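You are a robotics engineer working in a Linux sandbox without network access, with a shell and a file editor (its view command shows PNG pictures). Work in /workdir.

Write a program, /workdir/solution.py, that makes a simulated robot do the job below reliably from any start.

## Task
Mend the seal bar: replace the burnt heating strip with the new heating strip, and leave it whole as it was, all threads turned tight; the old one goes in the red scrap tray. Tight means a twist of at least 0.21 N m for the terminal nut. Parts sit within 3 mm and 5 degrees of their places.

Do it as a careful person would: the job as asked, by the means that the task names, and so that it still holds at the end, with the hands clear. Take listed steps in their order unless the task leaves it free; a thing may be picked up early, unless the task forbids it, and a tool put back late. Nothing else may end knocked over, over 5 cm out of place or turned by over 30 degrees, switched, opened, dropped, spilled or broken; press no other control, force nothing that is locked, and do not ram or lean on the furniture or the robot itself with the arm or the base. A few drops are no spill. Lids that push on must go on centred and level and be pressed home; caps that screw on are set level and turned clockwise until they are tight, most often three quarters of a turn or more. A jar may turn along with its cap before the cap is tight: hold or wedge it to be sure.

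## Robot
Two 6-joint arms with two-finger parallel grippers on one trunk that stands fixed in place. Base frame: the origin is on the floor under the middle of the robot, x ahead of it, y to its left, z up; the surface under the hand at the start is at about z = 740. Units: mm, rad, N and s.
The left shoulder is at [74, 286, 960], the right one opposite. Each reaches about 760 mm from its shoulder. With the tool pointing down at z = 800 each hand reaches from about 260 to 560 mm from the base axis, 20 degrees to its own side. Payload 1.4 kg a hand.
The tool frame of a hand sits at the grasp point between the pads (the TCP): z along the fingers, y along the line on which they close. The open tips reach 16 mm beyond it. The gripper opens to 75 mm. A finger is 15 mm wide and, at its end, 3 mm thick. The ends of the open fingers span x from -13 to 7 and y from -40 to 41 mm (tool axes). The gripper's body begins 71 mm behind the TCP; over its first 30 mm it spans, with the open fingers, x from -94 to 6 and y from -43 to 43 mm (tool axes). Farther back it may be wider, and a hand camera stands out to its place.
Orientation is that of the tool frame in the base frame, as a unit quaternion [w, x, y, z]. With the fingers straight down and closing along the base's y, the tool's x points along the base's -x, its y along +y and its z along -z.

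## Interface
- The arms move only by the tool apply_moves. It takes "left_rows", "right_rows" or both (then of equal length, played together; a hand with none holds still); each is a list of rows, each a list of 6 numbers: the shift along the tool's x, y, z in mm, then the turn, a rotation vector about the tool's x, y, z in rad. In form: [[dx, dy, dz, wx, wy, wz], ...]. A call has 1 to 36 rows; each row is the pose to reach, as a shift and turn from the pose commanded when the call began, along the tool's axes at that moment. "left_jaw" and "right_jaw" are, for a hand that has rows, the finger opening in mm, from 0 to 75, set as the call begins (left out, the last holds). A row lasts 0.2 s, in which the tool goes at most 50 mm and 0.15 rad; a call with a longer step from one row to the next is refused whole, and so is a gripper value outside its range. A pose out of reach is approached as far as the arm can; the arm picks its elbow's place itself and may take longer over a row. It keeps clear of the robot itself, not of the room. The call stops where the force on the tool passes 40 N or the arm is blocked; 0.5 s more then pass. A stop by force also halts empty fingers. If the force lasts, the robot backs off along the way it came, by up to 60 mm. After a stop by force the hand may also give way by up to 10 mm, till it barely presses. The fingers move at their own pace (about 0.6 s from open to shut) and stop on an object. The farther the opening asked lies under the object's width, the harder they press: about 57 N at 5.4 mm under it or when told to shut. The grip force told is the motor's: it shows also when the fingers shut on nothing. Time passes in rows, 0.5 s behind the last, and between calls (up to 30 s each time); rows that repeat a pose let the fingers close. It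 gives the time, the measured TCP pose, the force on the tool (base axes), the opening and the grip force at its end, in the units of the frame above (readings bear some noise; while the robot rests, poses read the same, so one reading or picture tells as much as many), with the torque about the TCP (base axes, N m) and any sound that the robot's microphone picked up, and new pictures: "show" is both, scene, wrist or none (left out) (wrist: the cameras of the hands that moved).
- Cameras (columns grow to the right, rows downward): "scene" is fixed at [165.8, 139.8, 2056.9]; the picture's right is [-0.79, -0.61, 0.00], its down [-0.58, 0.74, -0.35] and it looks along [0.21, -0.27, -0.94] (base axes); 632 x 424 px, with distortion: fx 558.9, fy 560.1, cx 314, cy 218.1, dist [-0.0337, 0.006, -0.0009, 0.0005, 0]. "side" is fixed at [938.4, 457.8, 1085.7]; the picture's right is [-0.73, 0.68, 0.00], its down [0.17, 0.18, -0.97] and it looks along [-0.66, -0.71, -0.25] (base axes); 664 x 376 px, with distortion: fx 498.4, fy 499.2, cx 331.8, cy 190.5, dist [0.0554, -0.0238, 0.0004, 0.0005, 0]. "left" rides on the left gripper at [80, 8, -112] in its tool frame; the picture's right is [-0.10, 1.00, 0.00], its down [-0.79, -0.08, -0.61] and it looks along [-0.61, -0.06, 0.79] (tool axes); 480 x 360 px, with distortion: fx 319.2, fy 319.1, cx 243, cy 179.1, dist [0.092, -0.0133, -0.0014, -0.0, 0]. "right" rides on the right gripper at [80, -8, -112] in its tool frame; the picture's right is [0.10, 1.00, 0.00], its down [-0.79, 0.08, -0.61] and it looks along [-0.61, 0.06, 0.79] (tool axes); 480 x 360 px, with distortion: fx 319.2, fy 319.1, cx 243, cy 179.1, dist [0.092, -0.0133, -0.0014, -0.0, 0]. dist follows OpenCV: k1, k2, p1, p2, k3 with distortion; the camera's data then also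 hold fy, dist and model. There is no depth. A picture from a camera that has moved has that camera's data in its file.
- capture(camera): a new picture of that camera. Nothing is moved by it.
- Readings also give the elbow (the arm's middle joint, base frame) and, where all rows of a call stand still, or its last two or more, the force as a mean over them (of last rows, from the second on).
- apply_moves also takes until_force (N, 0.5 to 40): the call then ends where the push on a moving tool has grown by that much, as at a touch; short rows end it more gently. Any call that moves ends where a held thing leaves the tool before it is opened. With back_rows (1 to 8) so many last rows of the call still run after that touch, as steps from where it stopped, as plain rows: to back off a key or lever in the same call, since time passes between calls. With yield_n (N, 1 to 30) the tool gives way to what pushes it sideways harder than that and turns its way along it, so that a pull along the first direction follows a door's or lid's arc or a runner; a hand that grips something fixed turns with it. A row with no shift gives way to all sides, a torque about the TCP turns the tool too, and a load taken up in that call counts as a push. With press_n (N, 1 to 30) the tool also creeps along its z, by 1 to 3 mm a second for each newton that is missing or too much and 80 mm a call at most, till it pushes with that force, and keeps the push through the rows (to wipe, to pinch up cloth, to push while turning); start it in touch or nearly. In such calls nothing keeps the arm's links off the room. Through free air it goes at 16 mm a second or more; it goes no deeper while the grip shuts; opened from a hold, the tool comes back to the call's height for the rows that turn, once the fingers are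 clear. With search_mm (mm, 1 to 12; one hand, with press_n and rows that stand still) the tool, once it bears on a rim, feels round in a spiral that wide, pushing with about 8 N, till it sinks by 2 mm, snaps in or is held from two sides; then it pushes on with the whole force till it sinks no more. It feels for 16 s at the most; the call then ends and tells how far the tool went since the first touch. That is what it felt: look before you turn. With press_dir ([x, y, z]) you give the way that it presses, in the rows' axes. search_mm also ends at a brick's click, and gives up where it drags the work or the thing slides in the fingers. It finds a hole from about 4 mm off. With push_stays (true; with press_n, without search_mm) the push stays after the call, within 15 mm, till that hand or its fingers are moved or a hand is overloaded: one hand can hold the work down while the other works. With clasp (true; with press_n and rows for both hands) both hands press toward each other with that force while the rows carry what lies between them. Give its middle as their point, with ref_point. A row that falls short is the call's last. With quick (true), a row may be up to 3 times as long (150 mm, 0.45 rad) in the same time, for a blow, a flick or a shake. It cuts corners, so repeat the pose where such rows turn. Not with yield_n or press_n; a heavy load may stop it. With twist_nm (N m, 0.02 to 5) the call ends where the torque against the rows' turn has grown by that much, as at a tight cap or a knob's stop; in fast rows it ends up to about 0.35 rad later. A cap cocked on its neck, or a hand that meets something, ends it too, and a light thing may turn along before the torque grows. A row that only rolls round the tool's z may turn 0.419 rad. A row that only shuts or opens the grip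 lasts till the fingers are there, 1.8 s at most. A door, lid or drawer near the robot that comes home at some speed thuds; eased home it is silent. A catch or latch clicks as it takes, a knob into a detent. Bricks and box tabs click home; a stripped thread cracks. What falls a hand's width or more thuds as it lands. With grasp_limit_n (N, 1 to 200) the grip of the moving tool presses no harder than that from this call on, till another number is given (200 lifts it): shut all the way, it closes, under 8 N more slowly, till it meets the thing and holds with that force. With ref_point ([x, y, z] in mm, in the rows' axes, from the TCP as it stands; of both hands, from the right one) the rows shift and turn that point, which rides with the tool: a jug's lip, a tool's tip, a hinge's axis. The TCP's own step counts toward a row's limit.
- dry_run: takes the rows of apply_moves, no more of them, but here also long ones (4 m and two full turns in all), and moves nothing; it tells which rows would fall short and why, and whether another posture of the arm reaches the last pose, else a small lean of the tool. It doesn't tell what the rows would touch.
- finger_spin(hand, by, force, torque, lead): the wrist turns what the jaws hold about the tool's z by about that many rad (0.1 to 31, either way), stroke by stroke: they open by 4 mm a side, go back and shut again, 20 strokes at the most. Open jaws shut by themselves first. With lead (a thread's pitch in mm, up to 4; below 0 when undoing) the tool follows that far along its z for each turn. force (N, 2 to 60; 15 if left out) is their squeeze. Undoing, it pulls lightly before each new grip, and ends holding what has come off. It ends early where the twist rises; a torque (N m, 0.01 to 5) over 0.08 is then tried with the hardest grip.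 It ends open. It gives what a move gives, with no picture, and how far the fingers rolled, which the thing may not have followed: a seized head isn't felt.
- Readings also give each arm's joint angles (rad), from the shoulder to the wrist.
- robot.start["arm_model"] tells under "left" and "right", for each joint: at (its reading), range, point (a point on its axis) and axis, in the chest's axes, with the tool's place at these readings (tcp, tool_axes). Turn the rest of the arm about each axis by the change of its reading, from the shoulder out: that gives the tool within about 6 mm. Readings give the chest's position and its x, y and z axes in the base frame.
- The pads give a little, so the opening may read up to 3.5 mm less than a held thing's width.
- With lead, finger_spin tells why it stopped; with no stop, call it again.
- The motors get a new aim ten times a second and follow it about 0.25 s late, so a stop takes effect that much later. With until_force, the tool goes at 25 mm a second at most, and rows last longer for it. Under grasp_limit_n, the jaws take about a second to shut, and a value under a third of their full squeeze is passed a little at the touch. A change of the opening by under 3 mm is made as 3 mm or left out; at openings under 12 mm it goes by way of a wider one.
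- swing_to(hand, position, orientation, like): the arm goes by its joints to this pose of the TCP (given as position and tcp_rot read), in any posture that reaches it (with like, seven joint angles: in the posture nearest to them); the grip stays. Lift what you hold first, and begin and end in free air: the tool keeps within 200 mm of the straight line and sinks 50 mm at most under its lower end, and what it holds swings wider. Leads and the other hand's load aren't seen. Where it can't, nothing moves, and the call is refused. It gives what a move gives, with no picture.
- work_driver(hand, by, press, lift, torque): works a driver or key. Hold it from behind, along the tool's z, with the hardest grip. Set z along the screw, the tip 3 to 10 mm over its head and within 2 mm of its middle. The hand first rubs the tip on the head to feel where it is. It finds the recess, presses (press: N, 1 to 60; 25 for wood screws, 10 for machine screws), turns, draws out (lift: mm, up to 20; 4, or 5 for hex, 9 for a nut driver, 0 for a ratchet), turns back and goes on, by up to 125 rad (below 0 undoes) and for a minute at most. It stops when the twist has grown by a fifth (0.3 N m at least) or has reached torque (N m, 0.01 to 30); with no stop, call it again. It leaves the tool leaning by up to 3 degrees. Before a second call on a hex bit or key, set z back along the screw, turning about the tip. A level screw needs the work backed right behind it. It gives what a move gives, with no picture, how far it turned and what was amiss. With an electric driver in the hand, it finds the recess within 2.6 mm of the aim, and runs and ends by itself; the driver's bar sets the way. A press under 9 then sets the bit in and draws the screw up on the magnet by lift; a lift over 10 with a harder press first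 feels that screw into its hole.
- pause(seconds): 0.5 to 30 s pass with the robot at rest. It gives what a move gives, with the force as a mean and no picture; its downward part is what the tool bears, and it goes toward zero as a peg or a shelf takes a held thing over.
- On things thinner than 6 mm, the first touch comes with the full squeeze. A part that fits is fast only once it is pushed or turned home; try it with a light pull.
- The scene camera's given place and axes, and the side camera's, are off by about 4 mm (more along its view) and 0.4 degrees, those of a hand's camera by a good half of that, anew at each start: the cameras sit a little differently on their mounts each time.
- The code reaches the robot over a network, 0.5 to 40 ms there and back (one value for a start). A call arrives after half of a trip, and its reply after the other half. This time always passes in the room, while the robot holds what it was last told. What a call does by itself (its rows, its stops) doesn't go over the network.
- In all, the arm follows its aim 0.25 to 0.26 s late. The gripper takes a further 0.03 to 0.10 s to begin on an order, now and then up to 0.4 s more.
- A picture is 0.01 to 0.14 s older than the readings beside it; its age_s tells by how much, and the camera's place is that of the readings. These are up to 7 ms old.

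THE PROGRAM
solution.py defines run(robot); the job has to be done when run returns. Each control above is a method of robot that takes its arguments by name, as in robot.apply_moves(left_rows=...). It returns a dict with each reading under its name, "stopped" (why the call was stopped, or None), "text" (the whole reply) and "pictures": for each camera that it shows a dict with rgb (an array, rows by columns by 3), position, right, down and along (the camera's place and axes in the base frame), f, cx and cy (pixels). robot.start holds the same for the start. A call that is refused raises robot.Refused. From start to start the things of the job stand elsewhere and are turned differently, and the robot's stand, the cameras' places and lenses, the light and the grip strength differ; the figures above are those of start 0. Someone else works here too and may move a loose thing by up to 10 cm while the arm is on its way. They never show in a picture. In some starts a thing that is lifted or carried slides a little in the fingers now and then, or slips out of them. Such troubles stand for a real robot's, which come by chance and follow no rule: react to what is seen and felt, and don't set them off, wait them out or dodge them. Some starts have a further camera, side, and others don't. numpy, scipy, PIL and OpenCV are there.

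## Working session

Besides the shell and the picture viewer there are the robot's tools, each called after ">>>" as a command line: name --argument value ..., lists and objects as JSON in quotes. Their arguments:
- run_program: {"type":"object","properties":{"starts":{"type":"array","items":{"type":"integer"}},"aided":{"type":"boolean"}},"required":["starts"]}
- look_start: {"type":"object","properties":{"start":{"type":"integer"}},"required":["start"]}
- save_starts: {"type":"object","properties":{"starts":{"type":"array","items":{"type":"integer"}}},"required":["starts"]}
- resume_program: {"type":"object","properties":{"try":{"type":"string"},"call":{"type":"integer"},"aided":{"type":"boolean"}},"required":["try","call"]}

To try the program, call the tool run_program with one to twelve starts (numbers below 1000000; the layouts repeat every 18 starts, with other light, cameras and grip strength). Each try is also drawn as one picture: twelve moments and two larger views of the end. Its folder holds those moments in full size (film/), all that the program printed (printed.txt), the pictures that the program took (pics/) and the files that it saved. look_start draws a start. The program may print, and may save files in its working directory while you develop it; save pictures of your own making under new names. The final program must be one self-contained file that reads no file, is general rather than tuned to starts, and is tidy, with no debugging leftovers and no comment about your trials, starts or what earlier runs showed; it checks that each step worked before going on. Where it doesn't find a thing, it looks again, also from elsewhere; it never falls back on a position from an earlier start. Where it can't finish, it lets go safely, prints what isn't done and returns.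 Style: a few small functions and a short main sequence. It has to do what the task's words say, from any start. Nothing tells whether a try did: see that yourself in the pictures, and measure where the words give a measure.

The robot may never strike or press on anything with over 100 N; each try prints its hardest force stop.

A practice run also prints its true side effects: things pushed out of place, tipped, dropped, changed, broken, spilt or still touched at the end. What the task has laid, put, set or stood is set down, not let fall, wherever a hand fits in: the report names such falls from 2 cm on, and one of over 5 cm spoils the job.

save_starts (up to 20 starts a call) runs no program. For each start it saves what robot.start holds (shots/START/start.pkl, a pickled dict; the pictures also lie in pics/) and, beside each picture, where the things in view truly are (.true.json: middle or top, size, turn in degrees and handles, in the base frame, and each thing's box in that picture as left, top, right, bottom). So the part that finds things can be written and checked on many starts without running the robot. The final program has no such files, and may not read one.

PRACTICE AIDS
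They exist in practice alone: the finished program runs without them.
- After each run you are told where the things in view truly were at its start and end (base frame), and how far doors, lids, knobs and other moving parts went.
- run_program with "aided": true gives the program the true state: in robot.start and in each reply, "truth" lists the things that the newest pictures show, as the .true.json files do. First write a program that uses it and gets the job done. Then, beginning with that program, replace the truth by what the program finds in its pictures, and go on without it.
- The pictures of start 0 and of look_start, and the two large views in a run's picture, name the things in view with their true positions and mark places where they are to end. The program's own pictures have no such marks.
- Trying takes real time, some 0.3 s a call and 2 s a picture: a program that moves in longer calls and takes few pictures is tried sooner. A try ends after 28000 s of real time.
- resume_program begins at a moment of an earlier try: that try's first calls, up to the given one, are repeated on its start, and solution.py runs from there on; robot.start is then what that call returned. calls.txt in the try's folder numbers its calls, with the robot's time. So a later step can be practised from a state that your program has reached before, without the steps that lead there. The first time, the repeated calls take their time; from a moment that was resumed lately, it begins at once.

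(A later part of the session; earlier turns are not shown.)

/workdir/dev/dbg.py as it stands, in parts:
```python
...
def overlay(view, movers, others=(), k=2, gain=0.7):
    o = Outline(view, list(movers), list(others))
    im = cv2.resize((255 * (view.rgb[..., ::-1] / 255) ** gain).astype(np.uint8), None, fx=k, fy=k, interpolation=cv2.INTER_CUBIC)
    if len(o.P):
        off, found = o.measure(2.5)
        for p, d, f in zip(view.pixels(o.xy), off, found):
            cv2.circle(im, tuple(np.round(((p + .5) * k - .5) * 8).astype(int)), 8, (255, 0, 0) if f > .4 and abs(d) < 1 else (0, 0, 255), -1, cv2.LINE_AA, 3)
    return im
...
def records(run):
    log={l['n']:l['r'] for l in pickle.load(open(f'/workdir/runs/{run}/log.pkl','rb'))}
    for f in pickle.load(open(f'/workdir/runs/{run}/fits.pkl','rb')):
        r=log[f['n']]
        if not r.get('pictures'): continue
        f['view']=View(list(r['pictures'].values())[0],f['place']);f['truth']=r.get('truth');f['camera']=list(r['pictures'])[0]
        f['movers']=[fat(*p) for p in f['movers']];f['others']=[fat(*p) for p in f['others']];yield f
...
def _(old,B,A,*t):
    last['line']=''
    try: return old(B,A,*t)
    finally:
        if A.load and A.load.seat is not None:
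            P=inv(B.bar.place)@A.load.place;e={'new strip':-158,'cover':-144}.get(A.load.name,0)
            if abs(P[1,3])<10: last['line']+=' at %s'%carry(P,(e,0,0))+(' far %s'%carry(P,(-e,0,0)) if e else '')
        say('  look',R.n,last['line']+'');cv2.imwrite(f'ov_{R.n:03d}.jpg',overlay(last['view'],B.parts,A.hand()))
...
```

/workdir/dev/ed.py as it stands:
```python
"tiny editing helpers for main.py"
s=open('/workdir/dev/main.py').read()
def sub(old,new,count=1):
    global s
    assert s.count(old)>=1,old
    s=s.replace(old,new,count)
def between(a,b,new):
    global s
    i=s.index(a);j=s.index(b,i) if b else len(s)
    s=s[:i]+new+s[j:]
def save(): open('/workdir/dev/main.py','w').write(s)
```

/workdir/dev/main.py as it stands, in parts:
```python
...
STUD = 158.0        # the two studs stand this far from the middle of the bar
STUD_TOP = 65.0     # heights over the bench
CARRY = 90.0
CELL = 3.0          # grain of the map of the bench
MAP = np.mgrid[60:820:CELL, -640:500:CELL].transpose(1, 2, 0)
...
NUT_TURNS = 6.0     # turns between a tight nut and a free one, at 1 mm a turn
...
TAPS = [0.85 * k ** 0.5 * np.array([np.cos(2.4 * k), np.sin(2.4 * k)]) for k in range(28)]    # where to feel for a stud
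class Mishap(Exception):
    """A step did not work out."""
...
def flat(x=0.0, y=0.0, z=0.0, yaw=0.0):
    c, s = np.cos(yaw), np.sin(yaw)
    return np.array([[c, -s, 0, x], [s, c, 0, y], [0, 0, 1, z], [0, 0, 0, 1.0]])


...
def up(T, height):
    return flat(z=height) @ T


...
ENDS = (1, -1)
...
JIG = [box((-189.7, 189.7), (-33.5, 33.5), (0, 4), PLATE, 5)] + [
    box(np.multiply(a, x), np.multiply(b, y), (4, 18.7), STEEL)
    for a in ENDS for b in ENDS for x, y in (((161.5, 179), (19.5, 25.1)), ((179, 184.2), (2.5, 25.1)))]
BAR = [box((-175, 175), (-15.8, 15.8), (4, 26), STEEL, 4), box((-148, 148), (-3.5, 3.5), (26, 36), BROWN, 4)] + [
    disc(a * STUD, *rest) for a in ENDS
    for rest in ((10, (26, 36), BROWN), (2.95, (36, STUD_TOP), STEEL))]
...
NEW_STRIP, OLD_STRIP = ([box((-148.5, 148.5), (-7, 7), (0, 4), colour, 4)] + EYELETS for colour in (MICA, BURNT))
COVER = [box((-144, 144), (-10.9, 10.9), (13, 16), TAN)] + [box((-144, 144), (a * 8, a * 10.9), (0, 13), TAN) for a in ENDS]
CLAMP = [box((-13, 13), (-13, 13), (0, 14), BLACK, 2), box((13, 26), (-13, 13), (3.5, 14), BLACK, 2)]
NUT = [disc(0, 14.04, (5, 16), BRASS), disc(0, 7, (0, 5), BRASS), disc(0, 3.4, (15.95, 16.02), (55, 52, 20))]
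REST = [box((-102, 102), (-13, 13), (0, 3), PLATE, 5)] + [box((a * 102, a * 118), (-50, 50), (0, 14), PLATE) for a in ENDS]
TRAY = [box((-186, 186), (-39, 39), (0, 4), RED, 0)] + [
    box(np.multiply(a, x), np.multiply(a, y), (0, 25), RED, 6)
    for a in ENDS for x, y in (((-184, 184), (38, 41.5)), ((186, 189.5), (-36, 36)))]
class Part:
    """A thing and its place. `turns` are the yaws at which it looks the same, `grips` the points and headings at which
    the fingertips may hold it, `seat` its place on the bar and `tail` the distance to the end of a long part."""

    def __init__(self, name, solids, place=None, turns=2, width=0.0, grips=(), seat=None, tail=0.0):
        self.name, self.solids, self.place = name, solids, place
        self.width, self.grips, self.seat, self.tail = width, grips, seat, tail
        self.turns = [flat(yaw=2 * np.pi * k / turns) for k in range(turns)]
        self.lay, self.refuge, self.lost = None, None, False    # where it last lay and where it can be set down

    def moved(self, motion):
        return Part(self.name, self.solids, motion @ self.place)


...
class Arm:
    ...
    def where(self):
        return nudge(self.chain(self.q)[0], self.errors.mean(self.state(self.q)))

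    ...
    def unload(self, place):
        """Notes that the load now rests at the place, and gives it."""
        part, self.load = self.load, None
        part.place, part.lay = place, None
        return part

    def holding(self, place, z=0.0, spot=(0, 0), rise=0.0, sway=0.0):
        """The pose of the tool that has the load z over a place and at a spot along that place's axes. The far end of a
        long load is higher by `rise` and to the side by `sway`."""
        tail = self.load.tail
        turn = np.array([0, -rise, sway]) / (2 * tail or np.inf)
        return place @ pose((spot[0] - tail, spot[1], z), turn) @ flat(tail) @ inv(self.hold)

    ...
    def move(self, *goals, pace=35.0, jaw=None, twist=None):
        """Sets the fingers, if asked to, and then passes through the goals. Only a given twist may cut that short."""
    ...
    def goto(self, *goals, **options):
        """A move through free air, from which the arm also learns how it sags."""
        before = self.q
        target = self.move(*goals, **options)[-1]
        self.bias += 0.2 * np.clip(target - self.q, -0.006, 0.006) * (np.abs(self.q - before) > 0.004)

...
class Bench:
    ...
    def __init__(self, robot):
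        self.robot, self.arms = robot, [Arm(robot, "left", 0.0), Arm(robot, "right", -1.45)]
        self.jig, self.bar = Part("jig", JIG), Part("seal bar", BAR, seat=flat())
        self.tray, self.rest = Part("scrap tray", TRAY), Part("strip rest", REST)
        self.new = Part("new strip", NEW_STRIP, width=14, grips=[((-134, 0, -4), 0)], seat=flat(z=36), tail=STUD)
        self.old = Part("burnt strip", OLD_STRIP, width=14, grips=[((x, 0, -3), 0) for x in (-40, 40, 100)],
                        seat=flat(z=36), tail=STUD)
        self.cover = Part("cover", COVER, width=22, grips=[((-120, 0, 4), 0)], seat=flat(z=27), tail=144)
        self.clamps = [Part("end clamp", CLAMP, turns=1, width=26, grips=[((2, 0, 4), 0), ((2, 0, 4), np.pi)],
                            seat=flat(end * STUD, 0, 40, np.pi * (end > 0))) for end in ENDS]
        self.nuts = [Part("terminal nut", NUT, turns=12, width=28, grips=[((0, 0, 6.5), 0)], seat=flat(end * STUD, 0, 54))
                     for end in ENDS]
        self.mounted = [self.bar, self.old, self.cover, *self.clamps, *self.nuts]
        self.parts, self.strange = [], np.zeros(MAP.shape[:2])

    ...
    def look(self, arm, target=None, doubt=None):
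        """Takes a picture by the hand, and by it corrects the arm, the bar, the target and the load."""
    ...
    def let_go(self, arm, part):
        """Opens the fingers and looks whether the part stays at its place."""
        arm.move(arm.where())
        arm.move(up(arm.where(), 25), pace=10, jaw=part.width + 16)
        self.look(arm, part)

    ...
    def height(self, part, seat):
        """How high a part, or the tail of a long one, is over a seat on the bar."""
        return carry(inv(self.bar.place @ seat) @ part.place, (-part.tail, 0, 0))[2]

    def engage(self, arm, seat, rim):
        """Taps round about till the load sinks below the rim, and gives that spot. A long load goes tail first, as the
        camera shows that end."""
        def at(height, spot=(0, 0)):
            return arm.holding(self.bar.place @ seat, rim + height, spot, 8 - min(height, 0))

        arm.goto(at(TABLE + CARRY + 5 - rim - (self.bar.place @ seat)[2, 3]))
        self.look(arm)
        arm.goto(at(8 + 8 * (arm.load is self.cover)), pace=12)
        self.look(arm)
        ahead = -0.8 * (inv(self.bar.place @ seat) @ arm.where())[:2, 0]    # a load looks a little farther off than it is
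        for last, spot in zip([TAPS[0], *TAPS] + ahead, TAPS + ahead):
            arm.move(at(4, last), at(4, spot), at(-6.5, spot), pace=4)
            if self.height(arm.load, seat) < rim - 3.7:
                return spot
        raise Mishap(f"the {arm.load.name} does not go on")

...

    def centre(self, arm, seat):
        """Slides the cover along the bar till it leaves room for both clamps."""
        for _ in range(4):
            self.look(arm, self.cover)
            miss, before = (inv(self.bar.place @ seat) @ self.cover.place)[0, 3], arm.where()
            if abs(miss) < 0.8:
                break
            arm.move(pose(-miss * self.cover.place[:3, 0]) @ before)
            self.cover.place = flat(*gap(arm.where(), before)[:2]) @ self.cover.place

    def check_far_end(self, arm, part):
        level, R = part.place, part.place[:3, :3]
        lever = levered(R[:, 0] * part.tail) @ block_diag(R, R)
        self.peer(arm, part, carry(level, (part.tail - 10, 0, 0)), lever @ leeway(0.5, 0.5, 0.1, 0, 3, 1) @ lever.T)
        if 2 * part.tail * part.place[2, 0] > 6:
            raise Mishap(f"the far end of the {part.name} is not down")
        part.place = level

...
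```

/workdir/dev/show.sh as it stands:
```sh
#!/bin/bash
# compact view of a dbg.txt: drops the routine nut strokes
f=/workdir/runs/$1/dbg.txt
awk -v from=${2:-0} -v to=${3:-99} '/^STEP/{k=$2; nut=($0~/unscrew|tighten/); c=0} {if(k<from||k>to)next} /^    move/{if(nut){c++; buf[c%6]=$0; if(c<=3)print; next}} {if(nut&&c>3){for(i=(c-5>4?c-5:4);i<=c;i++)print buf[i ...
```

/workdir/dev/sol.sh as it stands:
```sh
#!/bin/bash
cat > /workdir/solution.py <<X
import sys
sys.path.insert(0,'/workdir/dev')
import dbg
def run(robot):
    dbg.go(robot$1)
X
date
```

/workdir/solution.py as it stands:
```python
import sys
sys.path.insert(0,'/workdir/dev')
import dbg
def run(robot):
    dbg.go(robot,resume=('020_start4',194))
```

```bash
cd /workdir && dev/show.sh 024_start4 0 99 330
```

```text
STEP 9 fit the new strip n=194 t=491
  plan 0.0s right lean 0 grip [-135.2    0.    10.7] to [ 380.7 -132.7  776. ] 45
  look 197  | jig 0.67 arm(0.9 -0.1 -0.2|-0.0 -0.2 0.1) | seal bar 0.85 -0.1 0.1 0.0 0.0° | new strip 0.87 1.0 -1.4 0.0 0.2°
  look 199  | jig 0.67 arm(0.9 -0.1 -0.3|0.1 -0.1 0.2) | seal bar 0.77 -0.2 0.1 0.0 0.0° | new strip 0.84 -0.2 0.1 0.0 0.0°
    move 200 r (-0.0 -0.5 -0.1|0.0 0.2 -0.1) F [ 1.5 -0.3  0.2] M 0.00 jaw 30.1
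    move 201 r  F [ 0.2 -0.2  1.6] M 0.02 jaw 13.0
    move 202 r (-1.1 -0.3 -0.8|-0.2 0.6 0.1) F [ 0.3  0.8 -1.4] M 0.00 jaw 13.0
  look 203  | jig 0.71 arm(0.3 -0.0 -0.1|0.1 0.0 0.2) | seal bar 0.84 -0.0 0.1 0.0 -0.0° | load 0.43 0.50 (0.4 0.0 0.1|-0.0 -0.1 -0.1)
  look 205  | jig 0.58 arm(-0.4 -0.5 -0.1|-0.1 0.1 0.1) | seal bar 0.53 -0.8 0.3 0.0 -0.1° | load 0.68 0.66 (-0.1 0.1 0.3|-0.0 -0.1 -0.1) at [-158.4   -1.    95. ] far [157.6   2.5 100.3]
  look 207  | jig 0.73 arm(0.2 -0.5 0.0|-0.1 -0.0 -0.0) | seal bar 0.61 -0.0 -0.1 0.0 -0.1° | load 0.63 0.60 (0.0 0.2 0.2|0.0 -0.1 -0.2) at [-159.3    0.2   73.7] far [156.6   2.9  79.9]
    height [-158.8    0.5   21.4] [156.9   0.6  33.8]
    move 209 r (-1.2 0.0 -0.4|0.1 0.5 0.5) F [-0.9 -1.5 -0.6] M -0.02 jaw 13.0
    move 210 r (-0.8 -0.0 0.5|-0.2 0.3 0.2) F [1.6 1.9 3.3] M 0.09 jaw 13.0
    height [-157.8    0.5   -0.9] [158.2   1.4  -2.7]
  look 213  | jig 0.76 arm(0.3 0.0 -0.0|0.0 -0.1 -0.1) | seal bar 0.53 -0.1 -0.1 0.0 -0.0° | new strip 0.76 0.1 -0.4 0.0 -0.1°
  look 216  | jig 0.79 arm(-0.8 0.5 -0.9|0.0 0.2 0.2) | seal bar 0.63 0.1 -0.0 0.0 -0.0° | new strip 0.79 0.1 0.2 0.0 -0.0°
  truth [('new heati', [369.0, -135.0, 778.0], -135.0, 0), ('non-stick', [480.0, -209.0, 762.0], -133.0, 0), ('end clamp', [375.0, 70.0, 747.0], -135.0, 0), ('end clamp', [263.0, -403.0, 747.0], -45.0, 0), ('terminal ', [438.0, 43.0, 748.0], -165.0, 0), ('terminal ', [287.0, -342.0, 748.0], 179.0, 0), ('burnt hea', [217.0, -108.
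STEP 10 put the cover back n=216 t=0
  plan 0.0s right lean 0 grip [-121.2    0.    18.7] to [ 379.6 -132.3  767. ] 45
  look 218  | jig 0.62 arm(-0.4 0.3 -0.2|0.1 0.1 -0.0) | seal bar 0.49 -0.1 -0.0 0.0 -0.0° | cover 0.57 -0.5 0.1 0.0 0.2°
  look 220  | jig 0.55 arm(-0.8 0.2 -0.2|0.0 0.2 -0.1) | seal bar 0.50 -0.7 0.2 0.0 -0.0° | cover 0.58 0.1 -0.2 0.0 -0.2°
    move 221 r (0.3 0.2 -0.4|-0.0 -0.1 -0.1) F [1.5 0.4 1.5] M 0.01 jaw 37.9
    move 222 r  F [-0.4 -0.3  0.6] M -0.04 jaw 21.0
    move 223 r (-0.7 0.1 -1.7|-0.1 0.4 0.2) F [-0.5 -0.5 -2.8] M 0.02 jaw 21.0
  look 224  | jig 0.62 arm(-0.4 0.5 0.0|0.1 0.1 -0.0) | seal bar 0.51 -0.1 -0.2 0.0 0.0° | load 0.65 0.65 (-1.1 -0.0 -0.1|-0.1 0.0 -0.0)
  look 226  | jig 0.79 arm(-0.7 -0.1 -0.2|-0.0 0.2 -0.1) | seal bar 0.63 0.3 -0.1 -0.0 0.1° | load 0.65 0.66 (-1.1 -0.1 -0.0|-0.1 0.0 0.1) at [-145.     1.7   95.2] far [142.9   1.2 102.7]
  look 228  | jig 0.72 arm(0.0 -0.4 -0.0|-0.1 -0.0 -0.1) | seal bar 0.51 -0.0 0.0 0.0 0.0° | load 0.64 0.65 (-1.0 -0.0 -0.0|-0.1 -0.0 0.0) at [-146.4    0.2   55.5] far [141.5   0.3  61.1]
    height [-144.9   -0.1    5.9] [142.8  -0.   18.2]
    move 230 r (-0.0 -0.1 0.3|-0.0 0.1 0.2) F [-1.8 -1.3 -0.3] M -0.04 jaw 21.0
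    move 231 r (0.7 0.6 1.0|-0.1 -0.0 0.0) F [ 1.1 -0.2  3.4] M 0.05 jaw 21.0
    height [-142.4   -0.1   -0.5] [145.6   0.1  -0.6]
  look 232  | jig 0.61 arm(0.0 -0.9 0.0|-0.2 -0.0 -0.0) | seal bar 0.42 0.0 0.2 0.0 0.0° | cover 0.63 1.0 -0.0 0.0 0.1°
  look 235  | jig 0.74 arm(0.2 -0.2 0.0|-0.1 -0.1 -0.1) | seal bar 0.49 0.0 -0.0 -0.0 0.0° | cover 0.84 -0.1 0.3 0.0 0.0°
  look 238  | jig 0.80 arm(-0.5 0.6 -0.3|0.1 0.1 0.3) | seal bar 0.59 0.2 -0.4 0.0 -0.1° | cover 0.81 0.7 -0.6 -4.1 -0.4° pitch -1.6
  truth [('new heati', [369.0, -135.0, 778.0], -135.0, 0), ('non-stick', [369.0, -135.0, 775.0], -135.0, 0), ('end clamp', [375.0, 70.0, 747.0], -135.0, 0), ('end clamp', [263.0, -403.0, 747.0], -45.0, 0), ('terminal ', [438.0, 43.0, 748.0], -165.0, 0), ('terminal ', [287.0, -342.0, 748.0], 179.0, 0), ('burnt hea', [217.0, -108.
STEP 11 put a clamp back n=238 t=0
  plan 0.0s right lean 22 grip [ 6.4 -0.  18.1] to [490.1 -20.  780. ] -135
  look 240  | jig 0.63 arm(-0.5 1.2 0.2|0.2 0.1 0.2) | seal bar 0.61 -0.1 0.0 -0.0 0.0° | end clamp 0.59 1.3 -0.8 0.0 0.0°
  look 242  | jig 0.41 arm(0.9 -0.1 0.6|-0.0 -0.2 -0.0) | end clamp 0.69 0.0 0.5 0.0 0.2°
    move 243 r (-0.8 -0.2 0.7|0.0 0.2 0.1) F [-0.7 -2.3  5.3] M 0.08 jaw 42.0
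    move 244 r  F [ 1.3 -0.3  2.8] M 0.01 jaw 25.3
    move 245 r (-0.5 0.1 -0.2|0.3 -0.2 0.2) F [ 0.5  0.6 -1.7] M -0.01 jaw 25.3
  look 246  | jig 0.67 arm(0.0 -0.9 -0.5|-0.2 0.1 -0.1) | seal bar 0.70 -0.1 0.0 -0.0 0.0° | load 0.93 0.94 (-0.8 0.3 0.1|0.0 0.1 0.1)
  look 248  | jig 0.63 arm(1.1 -1.0 0.3|-0.2 -0.2 -0.1) | seal bar 0.34 0.4 -0.0 -0.0 -0.0° | load 0.91 0.90 (-0.8 0.3 0.1|0.0 0.2 0.1) at [156.9  -3.5  93.5]
  look 250  | jig 0.69 arm(0.2 0.1 0.2|-0.0 -0.0 0.0) | seal bar 0.41 0.1 -0.0 0.0 -0.0° | load 0.92 0.92 (-0.7 0.3 0.0|0.0 0.1 0.1) at [157.8   2.1  71.6]
    height [-0.8 -1.  17.2] 
    move 252 r (-0.9 -0.3 2.9|0.1 -0.1 -0.1) F [0.7 0.7 3.9] M -0.05 jaw 25.3
    height [-1.9 -0.5 -1.1] 
  look 255  | jig 0.66 arm(-0.0 -0.2 -0.3|-0.0 0.0 -0.0) | seal bar 0.38 0.1 0.1 0.0 0.0° | end clamp 0.69 0.1 0.7 0.0 -0.4°
  truth [('new heati', [369.0, -135.0, 778.0], -135.0, 0), ('non-stick', [369.0, -135.0, 775.0], -135.0, 0), ('end clamp', [476.0, -28.0, 787.0], -135.0, 0), ('end clamp', [263.0, -403.0, 747.0], -45.0, 0), ('terminal ', [438.0, 43.0, 748.0], -165.0, 0), ('terminal ', [287.0, -342.0, 748.0], 179.0, 0), ('burnt hea', [217.0, -108
STEP 12 put a clamp back n=255 t=0
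  plan 0.0s right lean 0 grip [ 0.8  0.  18.7] to [ 268.7 -245.   780. ] 45
  look 258  | end clamp 0.72 -0.0 0.4 0.0 -0.1°
  look 260  | end clamp 0.73 0.7 0.5 0.0 0.3°
    move 261 r (0.1 0.4 -0.2|0.0 -0.2 0.2) F [ 0.3 -0.6  1.6] M 0.04 jaw 42.4
    move 262 r  F [-1.7 -1.6  2.7] M 0.04 jaw 25.3
    move 263 r (1.3 -0.3 -0.1|-0.0 -0.2 -0.1) F [-1.7  0.5 -1.4] M -0.02 jaw 25.3
  look 264  | load 0.94 0.94 (0.1 0.2 0.3|0.0 -0.0 0.0)
  look 266  | jig 0.84 arm(0.3 -0.1 0.0|-0.0 -0.1 -0.1) | seal bar 0.71 -0.1 0.3 0.0 -0.0° | load 0.71 0.70 (0.0 0.1 0.3|-0.0 0.1 0.1) at [-157.7    0.5   95.4]
  look 268  | jig 0.82 arm(-0.2 0.4 -0.2|0.1 0.0 -0.0) | seal bar 0.72 0.0 0.1 0.0 -0.0° | load 0.81 0.82 (-0.0 0.1 0.3|-0.0 0.1 0.1) at [-158.     0.5   73.2]
    height [ 0.9  0.3 17.5] 
    move 270 r (1.9 0.6 15.9|-0.1 0.1 -0.2) F [-2.2  1.5 22.3] M 0.00 jaw 25.3
    height [ 0.5 -0.9 11.9] 
  MISHAP 270 the end clamp does not go down thread<transfer<refit<persist
  look 274  | load 0.93 0.93 (0.2 0.2 0.2|0.0 -0.0 0.0)
    move 275 r (0.7 -0.7 3.7|0.1 0.1 0.0) F [ 1.1 -1.2  6.6] M 0.00 jaw 25.3
  look 278  | end clamp 0.75 -0.3 -1.7 0.0 -0.4°
  plan 0.0s right lean 0 grip [ 0.8  0.  18.7] to [ 268.6 -244.5  780. ] 45
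  look 281  | end clamp 0.73 -0.4 -0.1 0.0 -0.1°
  look 283  | end clamp 0.73 0.6 0.6 0.0 0.3°
    move 284 r (-0.6 0.6 0.1|0.2 0.3 -0.0) F [-0.6  0.7  1.7] M 0.03 jaw 42.3
    move 285 r  F [-0.8 -0.1  1.3] M 0.00 jaw 25.3
    move 286 r (0.9 -0.2 -0.8|0.0 -0.1 -0.1) F [-0.5  0.6 -1.7] M 0.01 jaw 25.3
  look 287  | load 0.92 0.94 (0.2 0.1 0.2|0.1 -0.0 -0.0)
  look 289  | jig 0.82 arm(-0.0 0.1 0.0|0.0 -0.0 -0.1) | seal bar 0.64 -0.1 -0.2 0.0 0.0° | load 0.69 0.68 (0.3 0.1 0.2|0.0 -0.0 0.1) at [-157.5    1.4   94.6]
  look 291  | jig 0.81 arm(0.1 0.3 0.0|0.1 -0.0 0.1) | seal bar 0.72 -0.0 0.0 0.0 -0.0° | load 0.79 0.81 (0.0 0.2 0.3|0.1 0.0 0.0) at [-157.1    0.7   72.5]
    height [ 0.6  0.4 17.8] 
    move 293 r (1.3 0.7 16.0|0.0 0.1 -0.3) F [-2.3  2.  22.9] M -0.01 jaw 25.3
    height [ 0.1 -0.4 12. ] 
  MISHAP 293 the end clamp does not go down thread<transfer<refit<persist
  look 297  | load 0.90 0.92 (0.2 0.1 0.2|0.1 -0.1 -0.0)
    move 298 r (0.4 0.1 3.5|-0.0 -0.0 0.0) F [-0.5 -0.1  6.5] M -0.04 jaw 25.3
  look 301  | end clamp 0.72 -0.2 -0.7 0.0 0.0°
  plan 0.0s right lean 0 grip [ 0.8  0.  18.7] to [ 268.5 -244.8  780. ] 45
  look 304  | end clamp 0.73 0.1 -0.0 0.0 0.1°
  look 306  | end clamp 0.73 0.5 0.9 0.0 0.3°
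    move 307 r (-0.0 0.5 -0.0|0.2 0.2 -0.1) F [-0.4 -0.3  2.2] M 0.01 jaw 42.3
    move 308 r  F [-0.7 -0.2  0.8] M -0.01 jaw 25.3
    move 309 r (0.5 -0.4 -0.6|-0.1 -0.0 -0.1) F [-0.1 -0.5 -1.3] M -0.02 jaw 25.3
  look 310  | load 0.93 0.93 (0.2 0.2 0.2|0.1 -0.0 -0.0)
  look 312  | jig 0.84 arm(-0.0 0.3 -0.0|0.1 0.0 -0.1) | seal bar 0.66 -0.2 -0.1 0.0 0.0° | load 0.69 0.70 (0.2 0.2 0.2|0.0 0.0 0.1) at [-157.1    1.8   94.6]
  look 314  | jig 0.81 arm(-0.1 0.4 -0.1|0.1 0.0 0.1) | seal bar 0.72 0.0 -0.0 0.0 -0.1° | load 0.82 0.83 (0.1 0.2 0.3|0.0 0.0 0.1) at [-157.7   -0.3   72.4]
    height [ 0.8  0.  18. ] 
    move 316 r (2.0 0.5 16.2|-0.0 -0.3 -0.2) F [-1.9  1.3 20.1] M 0.02 jaw 25.3
    height [ 0.6 -1.1 12.2] 
  MISHAP 316 the end clamp does not go down thread<transfer<refit<persist
  look 320  | load 0.90 0.91 (0.3 0.2 0.2|0.1 -0.1 -0.0)
    move 321 r (-0.2 0.2 3.3|-0.1 -0.1 -0.1) F [-2.5 -0.6  6.6] M 0.06 jaw 25.3
  look 324  | end clamp 0.72 -1.1 -1.0 0.0 -0.2°
  plan 0.0s right lean 0 grip [ 0.8  0.  18.7] to [ 268.3 -244.9  780. ] 45
  look 327  | end clamp 0.71 -0.1 -0.5 0.0 -0.1°
  look 329  | end clamp 0.74 0.4 0.6 0.0 0.1°
    move 330 r (-0.6 0.5 -0.5|-0.1 0.0 -0.2) F [-0.3 -0.4  1.5] M 0.00 jaw 42.3
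    move 331 r  F [-1.4  0.4  2.2] M 0.04 jaw 25.3
    move 332 r (1.1 0.1 -0.0|0.1 0.1 -0.0) F [-0.7 -0.3 -2. ] M 0.02 jaw 25.3
  look 333  | load 0.94 0.94 (-0.2 0.1 0.2|0.0 -0.0 -0.0)
  look 335  | jig 0.78 arm(0.2 0.3 -0.0|0.1 -0.0 -0.1) | seal bar 0.68 -0.1 -0.1 0.0 0.0° | load 0.82 0.80 (-0.4 0.1 0.3|0.0 0.1 0.1) at [-156.9    1.8   94.8]
  look 337  | jig 0.79 arm(-0.1 0.3 -0.1|0.1 0.0 0.0) | seal bar 0.67 -0.1 -0.0 0.0 0.0° | load 0.79 0.80 (-0.3 0.1 0.3|0.0 0.1 0.1) at [-157.8    0.3   73.1]
    height [ 0.9 -0.1 18.3] 
    move 339 r (1.6 0.9 16.3|-0.0 0.2 -0.3) F [-1.6  1.2 21.1] M -0.01 jaw 25.3
    height [ 0.5 -0.5 12.3] 
  MISHAP 339 the end clamp does not go down thread<transfer<refit<persist
  look 343  | load 0.93 0.93 (-0.2 0.1 0.2|0.0 -0.0 0.0)
    move 344 r (-0.1 -0.4 3.8|-0.1 -0.0 0.1) F [-1.5  0.2  5.7] M 0.02 jaw 25.3
  look 347  | end clamp 0.73 -1.0 -1.8 0.0 -0.2°
  plan 0.0s right lean 0 grip [ 0.8  0.  18.7] to [ 268.1 -245.1  780. ] 45
  look 350  | end clamp 0.74 0.3 0.6 0.0 0.2°
  look 352  | end clamp 0.73 0.6 0.9 0.0 0.1°
    move 353 r (0.2 0.1 0.2|0.0 -0.0 0.2) F [ 0.6 -0.2  1.2] M 0.04 jaw 42.3
    move 354 r  F [ 0.3 -0.4  2.2] M 0.04 jaw 25.3
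    move 355 r (0.7 -0.2 0.5|-0.1 0.0 -0.3) F [-0.5 -0.2 -0.5] M 0.00 jaw 25.3
  look 356  | load 0.93 0.93 (-0.2 0.2 0.1|0.1 -0.1 -0.0)
  look 358  | jig 0.82 arm(0.1 -0.2 0.0|-0.1 -0.0 -0.1) | seal bar 0.66 -0.1 -0.2 0.0 0.0° | load 0.80 0.79 (-0.2 0.2 0.1|0.0 0.0 0.1) at [-158.1    2.2   94.6]
  look 360  | jig 0.80 arm(0.1 0.4 -0.0|0.1 -0.0 0.0) | seal bar 0.74 0.0 -0.0 0.0 -0.0° | load 0.82 0.83 (-0.3 0.2 0.2|0.0 0.0 0.1) at [-158.3    0.6   72.1]
    height [ 1.   0.  18.6] 
    move 362 r (1.8 0.3 15.9|-0.1 -0.0 -0.1) F [-2.2  1.6 20.1] M 0.00 jaw 25.3
    height [ 0.3 -1.1 11.9] 
  MISHAP 362 the end clamp does not go down thread<transfer<refit<persist
  look 366  | load 0.92 0.92 (-0.2 0.2 0.1|0.1 -0.1 0.0)
    move 367 r (-0.3 0.0 3.3|-0.2 -0.2 -0.1) F [-0.8  0.2  5.7] M 0.00 jaw 25.3
  look 370  | end clamp 0.71 -0.9 -0.5 0.0 -0.5°
  plan 0.0s right lean 0 grip [ 0.8  0.  18.7] to [ 268.  -245.3  780. ] 45
  look 373  | end clamp 0.72 -0.1 0.4 0.0 0.0°
  look 375  | end clamp 0.74 0.4 -0.5 0.0 -0.0°
    move 376 r (-0.3 1.2 -0.3|0.2 0.3 0.3) F [-1.2 -0.9  2.3] M -0.01 jaw 42.3
    move 377 r  F [-0.3 -0.4  0.8] M -0.01 jaw 25.3
    move 378 r (0.0 0.3 -0.2|-0.1 -0.2 -0.1) F [ 1.2  1.2 -2.4] M 0.02 jaw 25.3
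  look 379  | load 0.94 0.94 (0.3 0.2 0.2|0.0 -0.0 0.0)
  look 381  | jig 0.83 arm(0.2 -0.4 -0.0|-0.1 -0.1 -0.1) | seal bar 0.67 -0.1 0.0 0.0 0.0° | load 0.72 0.73 (0.2 0.2 0.3|-0.0 0.1 0.1) at [-157.4    0.8   95. ]
  look 383  | jig 0.80 arm(-0.2 0.7 -0.1|0.2 0.1 0.1) | seal bar 0.71 0.1 -0.1 0.0 -0.0° | load 0.80 0.80 (0.2 0.2 0.3|0.0 0.1 0.1) at [-158.8    1.5   72.7]
    height [ 0.9  0.5 18.1] 
    move 385 r (1.4 0.7 15.9|0.1 -0.1 -0.3) F [-2.4  2.3 20.8] M 0.00 jaw 25.3
    height [ 0.4 -0.5 11.9] 
  MISHAP 385 the end clamp does not go down thread<transfer<refit<persist
  MISHAP 385 giving up after 6 attempts persist
Traceback (most recent call last):
  File "/workdir/dev/dbg.py", line 124, in go
    B.persist(step,*parts)
    ~~~~~~~~~^^^^^^^^^^^^^
  File "/workdir/dev/main.py", line 1023, in persist
    raise Mishap(f"giving up after {ATTEMPTS} attempts")
main.Mishap: giving up after 6 attempts
```

```bash
cd /workdir/dev && cat > t23.py <<'X'
from dbg import *
out=[]
for n,name in (216,'new'),(238,'cover'):
    f=[f for f in records('024_start4') if f['n']==n and f['movers'][0].name.startswith(name)][0]
    m=f['result'][0];v=f['view'];k=5;x0,y0=160,60;s=np.s_[y0*k:(y0+170)*k,x0*k:(x0+170)*k]
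    out.append(overlay(v,[p.moved(m) for p in f['movers']]+[p for p in f['others'] if p.name=='seal bar'],f['others'],k=k,gain=0.9)[s])
v=[f for f in records('024_start4') if f['n']==266][0]['view']
im=cv2.resize(v.rgb[60:130,205:275,::-1].astype(np.uint8),None,fx=850/70,fy=850/70,interpolation=cv2.INTER_CUBIC)
cv2.imwrite('/workdir/view/a.png',np.hstack(out+[im]))
X
python t23.py
```

```text
(no output)
```

View /workdir/view/a.png

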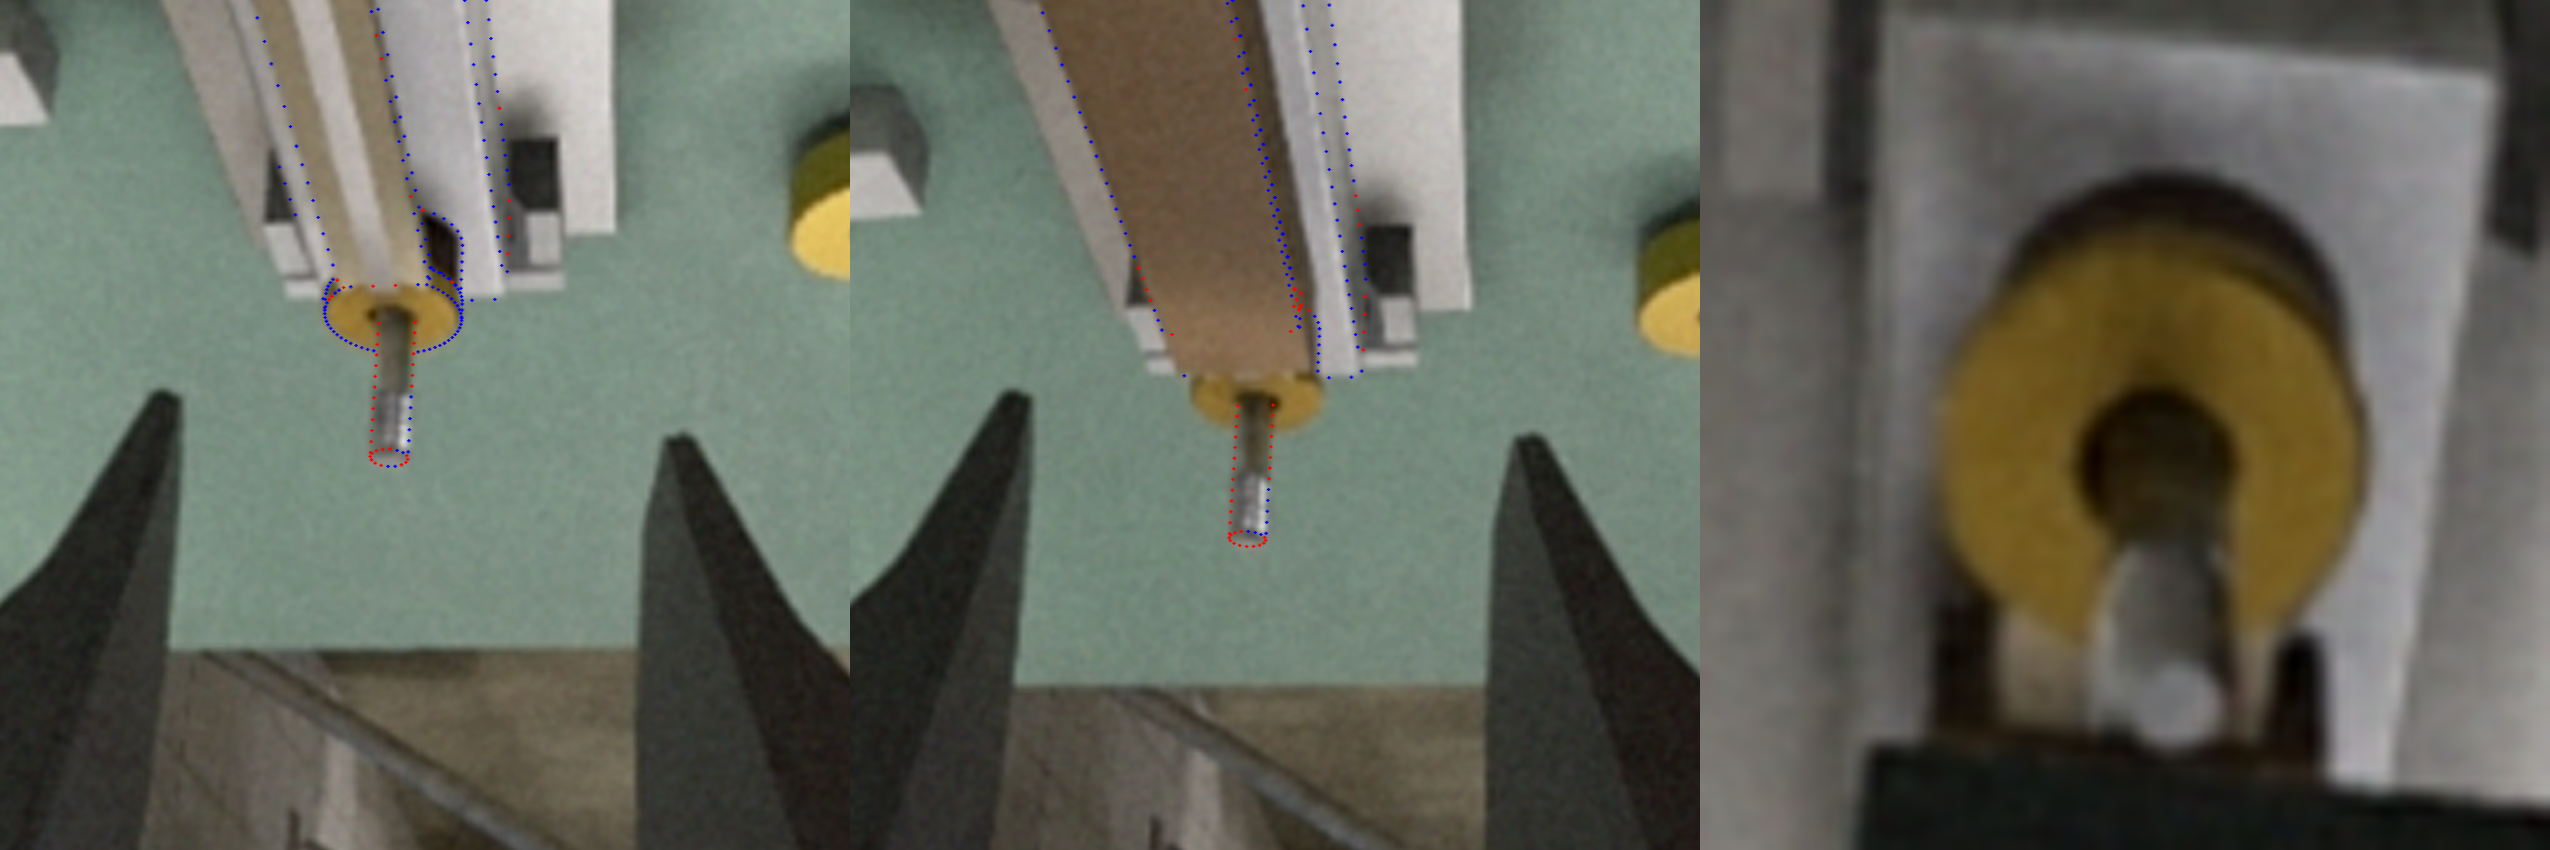

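```bash
cd /workdir/dev && python - <<'X'
from ed import *
between('''    def engage(self, arm''','''    def centre(self''','''    def sink(self, arm, seat, at, rim, middle):
        """Taps round a spot till the load sinks below a rim, and gives the spot where it did."""
        for last, spot in zip([TAPS[0], *TAPS] + middle, TAPS + middle):
            arm.move(at(rim + 3.5, last), at(rim + 3.5, spot), at(rim - 6.5, spot), pace=4)
            if self.height(arm.load, seat) < rim - 3.7:
                return spot
        raise Mishap(f"the {arm.load.name} does not go on")

    def thread(self, arm, seat):
        """Lowers the load over a stud, or the cover over the strip, down to its seat. A long part goes tail first, as
        the camera shows that end; its far end sways as it sinks, till it catches."""
        part, floor = arm.load, NUT_TURNS * (arm.load in self.nuts)
        top = part.rims[0] + 8

        def at(height, spot=(0, 0), far=None, sway=0.0):
            return arm.holding(self.bar.place @ seat, height, spot, max(top - height, 8) if far is None else far - height, sway)

        arm.goto(at(CARRY + 5 - seat[2, 3]))
        self.look(arm)
        arm.goto(at(top + 8 * (part is self.cover)), pace=12)
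        self.look(arm)
        spot = -0.8 * (inv(self.bar.place @ seat) @ arm.where())[:2, 0]    # a load looks a little farther off than it is
        for rim in part.rims:
            spot = self.sink(arm, seat, at, rim, spot)
        if part.tail:
            arm.move(*[at(2 + (rim - 8) * 0.8 ** k, spot + (np.sin(1.3 * k), 0), top * (1 - k / 32),
                          5 * np.sin(0.8 * k) * np.sin(0.1 * k) ** 0.5) for k in range(32)])
            arm.move(at(-1.5, spot, far=-1), pace=5)
        else:
            arm.move(at(floor - 4, spot - (2.5 * (part in self.clamps), 0)), pace=3)    # keep a clamp off the cover's end
        if self.height(part, seat) > floor + 3:
            raise Mishap(f"the {part.name} does not go down")
        self.mounted.append(arm.unload(up(self.bar.place @ seat, floor)))
        if part is self.cover:
            self.centre(arm, seat)
        self.let_go(arm, part)
        if part.tail:
            self.check_far_end(arm, part)

''')
sub("if 2 * part.tail * part.place[2, 0] > 6:","if 2 * part.tail * part.place[2, 0] > 9:")
between('''    """A thing and its place.''','''        self.turns = [''','''    """A thing and its place. `turns` are the yaws at which it looks the same, `grips` the points and headings at which
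    the fingertips may hold it, `seat` its place on the bar, `rims` the levels at which it may catch on the way there and
    `tail` the distance to the end of a long part."""

    def __init__(self, name, solids, place=None, turns=2, width=0.0, grips=(), seat=np.eye(4), rims=(), tail=0.0):
        self.name, self.solids, self.place = name, solids, place
        self.width, self.grips, self.seat, self.tail = width, grips, seat, tail
        self.rims = np.subtract(rims, seat[2, 3])
''')
between('''        self.jig, self.bar = Part(''','''        self.mounted = [''','''        self.jig, self.bar = Part("jig", JIG), Part("seal bar", BAR)
        self.tray, self.rest = Part("scrap tray", TRAY), Part("strip rest", REST)
        self.new = Part("new strip", NEW_STRIP, width=14, grips=[((-134, 0, -4), 0)],
                        seat=flat(z=36), rims=(STUD_TOP, SHANK), tail=STUD)
        self.old = Part("burnt strip", OLD_STRIP, width=14, grips=[((x, 0, -3), 0) for x in (-40, 40, 100)],
                        seat=flat(z=36), tail=STUD)
        self.cover = Part("cover", COVER, width=22, grips=[((-120, 0, 4), 0)], seat=flat(z=27), rims=[40], tail=144)
        self.clamps = [Part("end clamp", CLAMP, turns=1, width=26, grips=[((2, 0, 4), 0), ((2, 0, 4), np.pi)],
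                            seat=flat(end * STUD, 0, 40, np.pi * (end > 0)), rims=(STUD_TOP, SHANK)) for end in ENDS]
        self.nuts = [Part("terminal nut", NUT, turns=12, width=28, grips=[((0, 0, 6.5), 0)],
                          seat=flat(end * STUD, 0, SHANK), rims=[STUD_TOP]) for end in ENDS]
''')
sub('''STUD_TOP = 65.0     # heights over the bench
CARRY = 90.0
''','''STUD_TOP = 65.0     # heights over the bench: the top of a stud,
SHANK = 54.0        # the shoulder under its thread
CARRY = 90.0        # and the level at which things are carried
''')
save()
X
sed -i "s/if A.load and A.load.seat is not None:/if A.load:/" dbg.py; python -c "import dbg" && ./sol.sh ",resume=('024_start4',255)"
```

```text
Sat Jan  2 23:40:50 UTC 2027
```

>>> resume_program --try "024_start4" --call 255 --aided true

```text
start 4: the program ran to its end; ended at 752 s after 118 calls; force stops 0; side effects: none; picture: runs/025_start4/film.png
truly, at the start (base frame, mm): new heating strip middle [443.0, -176.0, 756.0], turned -134.0 degrees; non-stick cover middle [368.0, -135.0, 775.0], turned -135.0 degrees; end clamp middle [475.0, -29.0, 787.0], turned -135.0 degrees; end clamp middle [262.0, -242.0, 787.0], turned 45.0 degrees; terminal nut middle [480.0, -23.0, 802.0], turned -135.0 degrees; terminal nut middle [257.0, -247.0, 802.0], turned -135.0 degrees; scrap top [215.0, -108.0, 744.0], turned -142.0 degrees; seal bar middle [368.0, -135.0, 775.0], turned -135.0 degrees; red scrap tray middle [215.0, -108.0, 752.0], turned -142.0 degrees; strip rest middle [461.0, -194.0, 747.0], turned -134.0 degrees; leaflet middle [606.0, -345.0, 873.0], turned -132.0 degrees; figure seven type block middle [104.0, -525.0, 761.0], turned -135.0 degrees; type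 tray middle [16.0, -473.0, 746.0], turned -135.0 degrees; figure two type block middle [22.0, -514.0, 761.0], turned -135.0 degrees; figure four type block middle [68.0, -561.0, 761.0], turned -135.0 degrees
truly, at the end (base frame, mm): new heating strip middle [369.0, -135.0, 778.0], turned -135.0 degrees; non-stick cover middle [369.0, -135.0, 775.0], turned -135.0 degrees; end clamp middle [476.0, -29.0, 787.0], turned -136.0 degrees; end clamp middle [263.0, -242.0, 787.0], turned 45.0 degrees; terminal nut middle [351.0, 518.0, 108.0], turned -170.0 degrees; terminal nut middle [287.0, -342.0, 748.0], turned 179.0 degrees; burnt heating strip middle [217.0, -109.0, 746.0], turned -142.0 degrees; scrap top [215.0, -108.0, 744.0], turned -142.0 degrees; seal bar middle [369.0, -135.0, 775.0], turned -135.0 degrees; strip rest middle [461.0, -194.0, 747.0], turned -134.0 degrees; red scrap tray middle [215.0, -108.0, 752.0], turned -142.0 degrees; leaflet middle [606.0, -345.0, 873.0], turned -132.0 degrees
the terminal nut is not seen at its place
the terminal nut is not seen at its place
the terminal nut is not seen at its place
the terminal nut is not seen at its place
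the terminal nut is not seen at its place
the terminal nut is not seen at its place
FAILED Mishap('giving up after 6 attempts')
```

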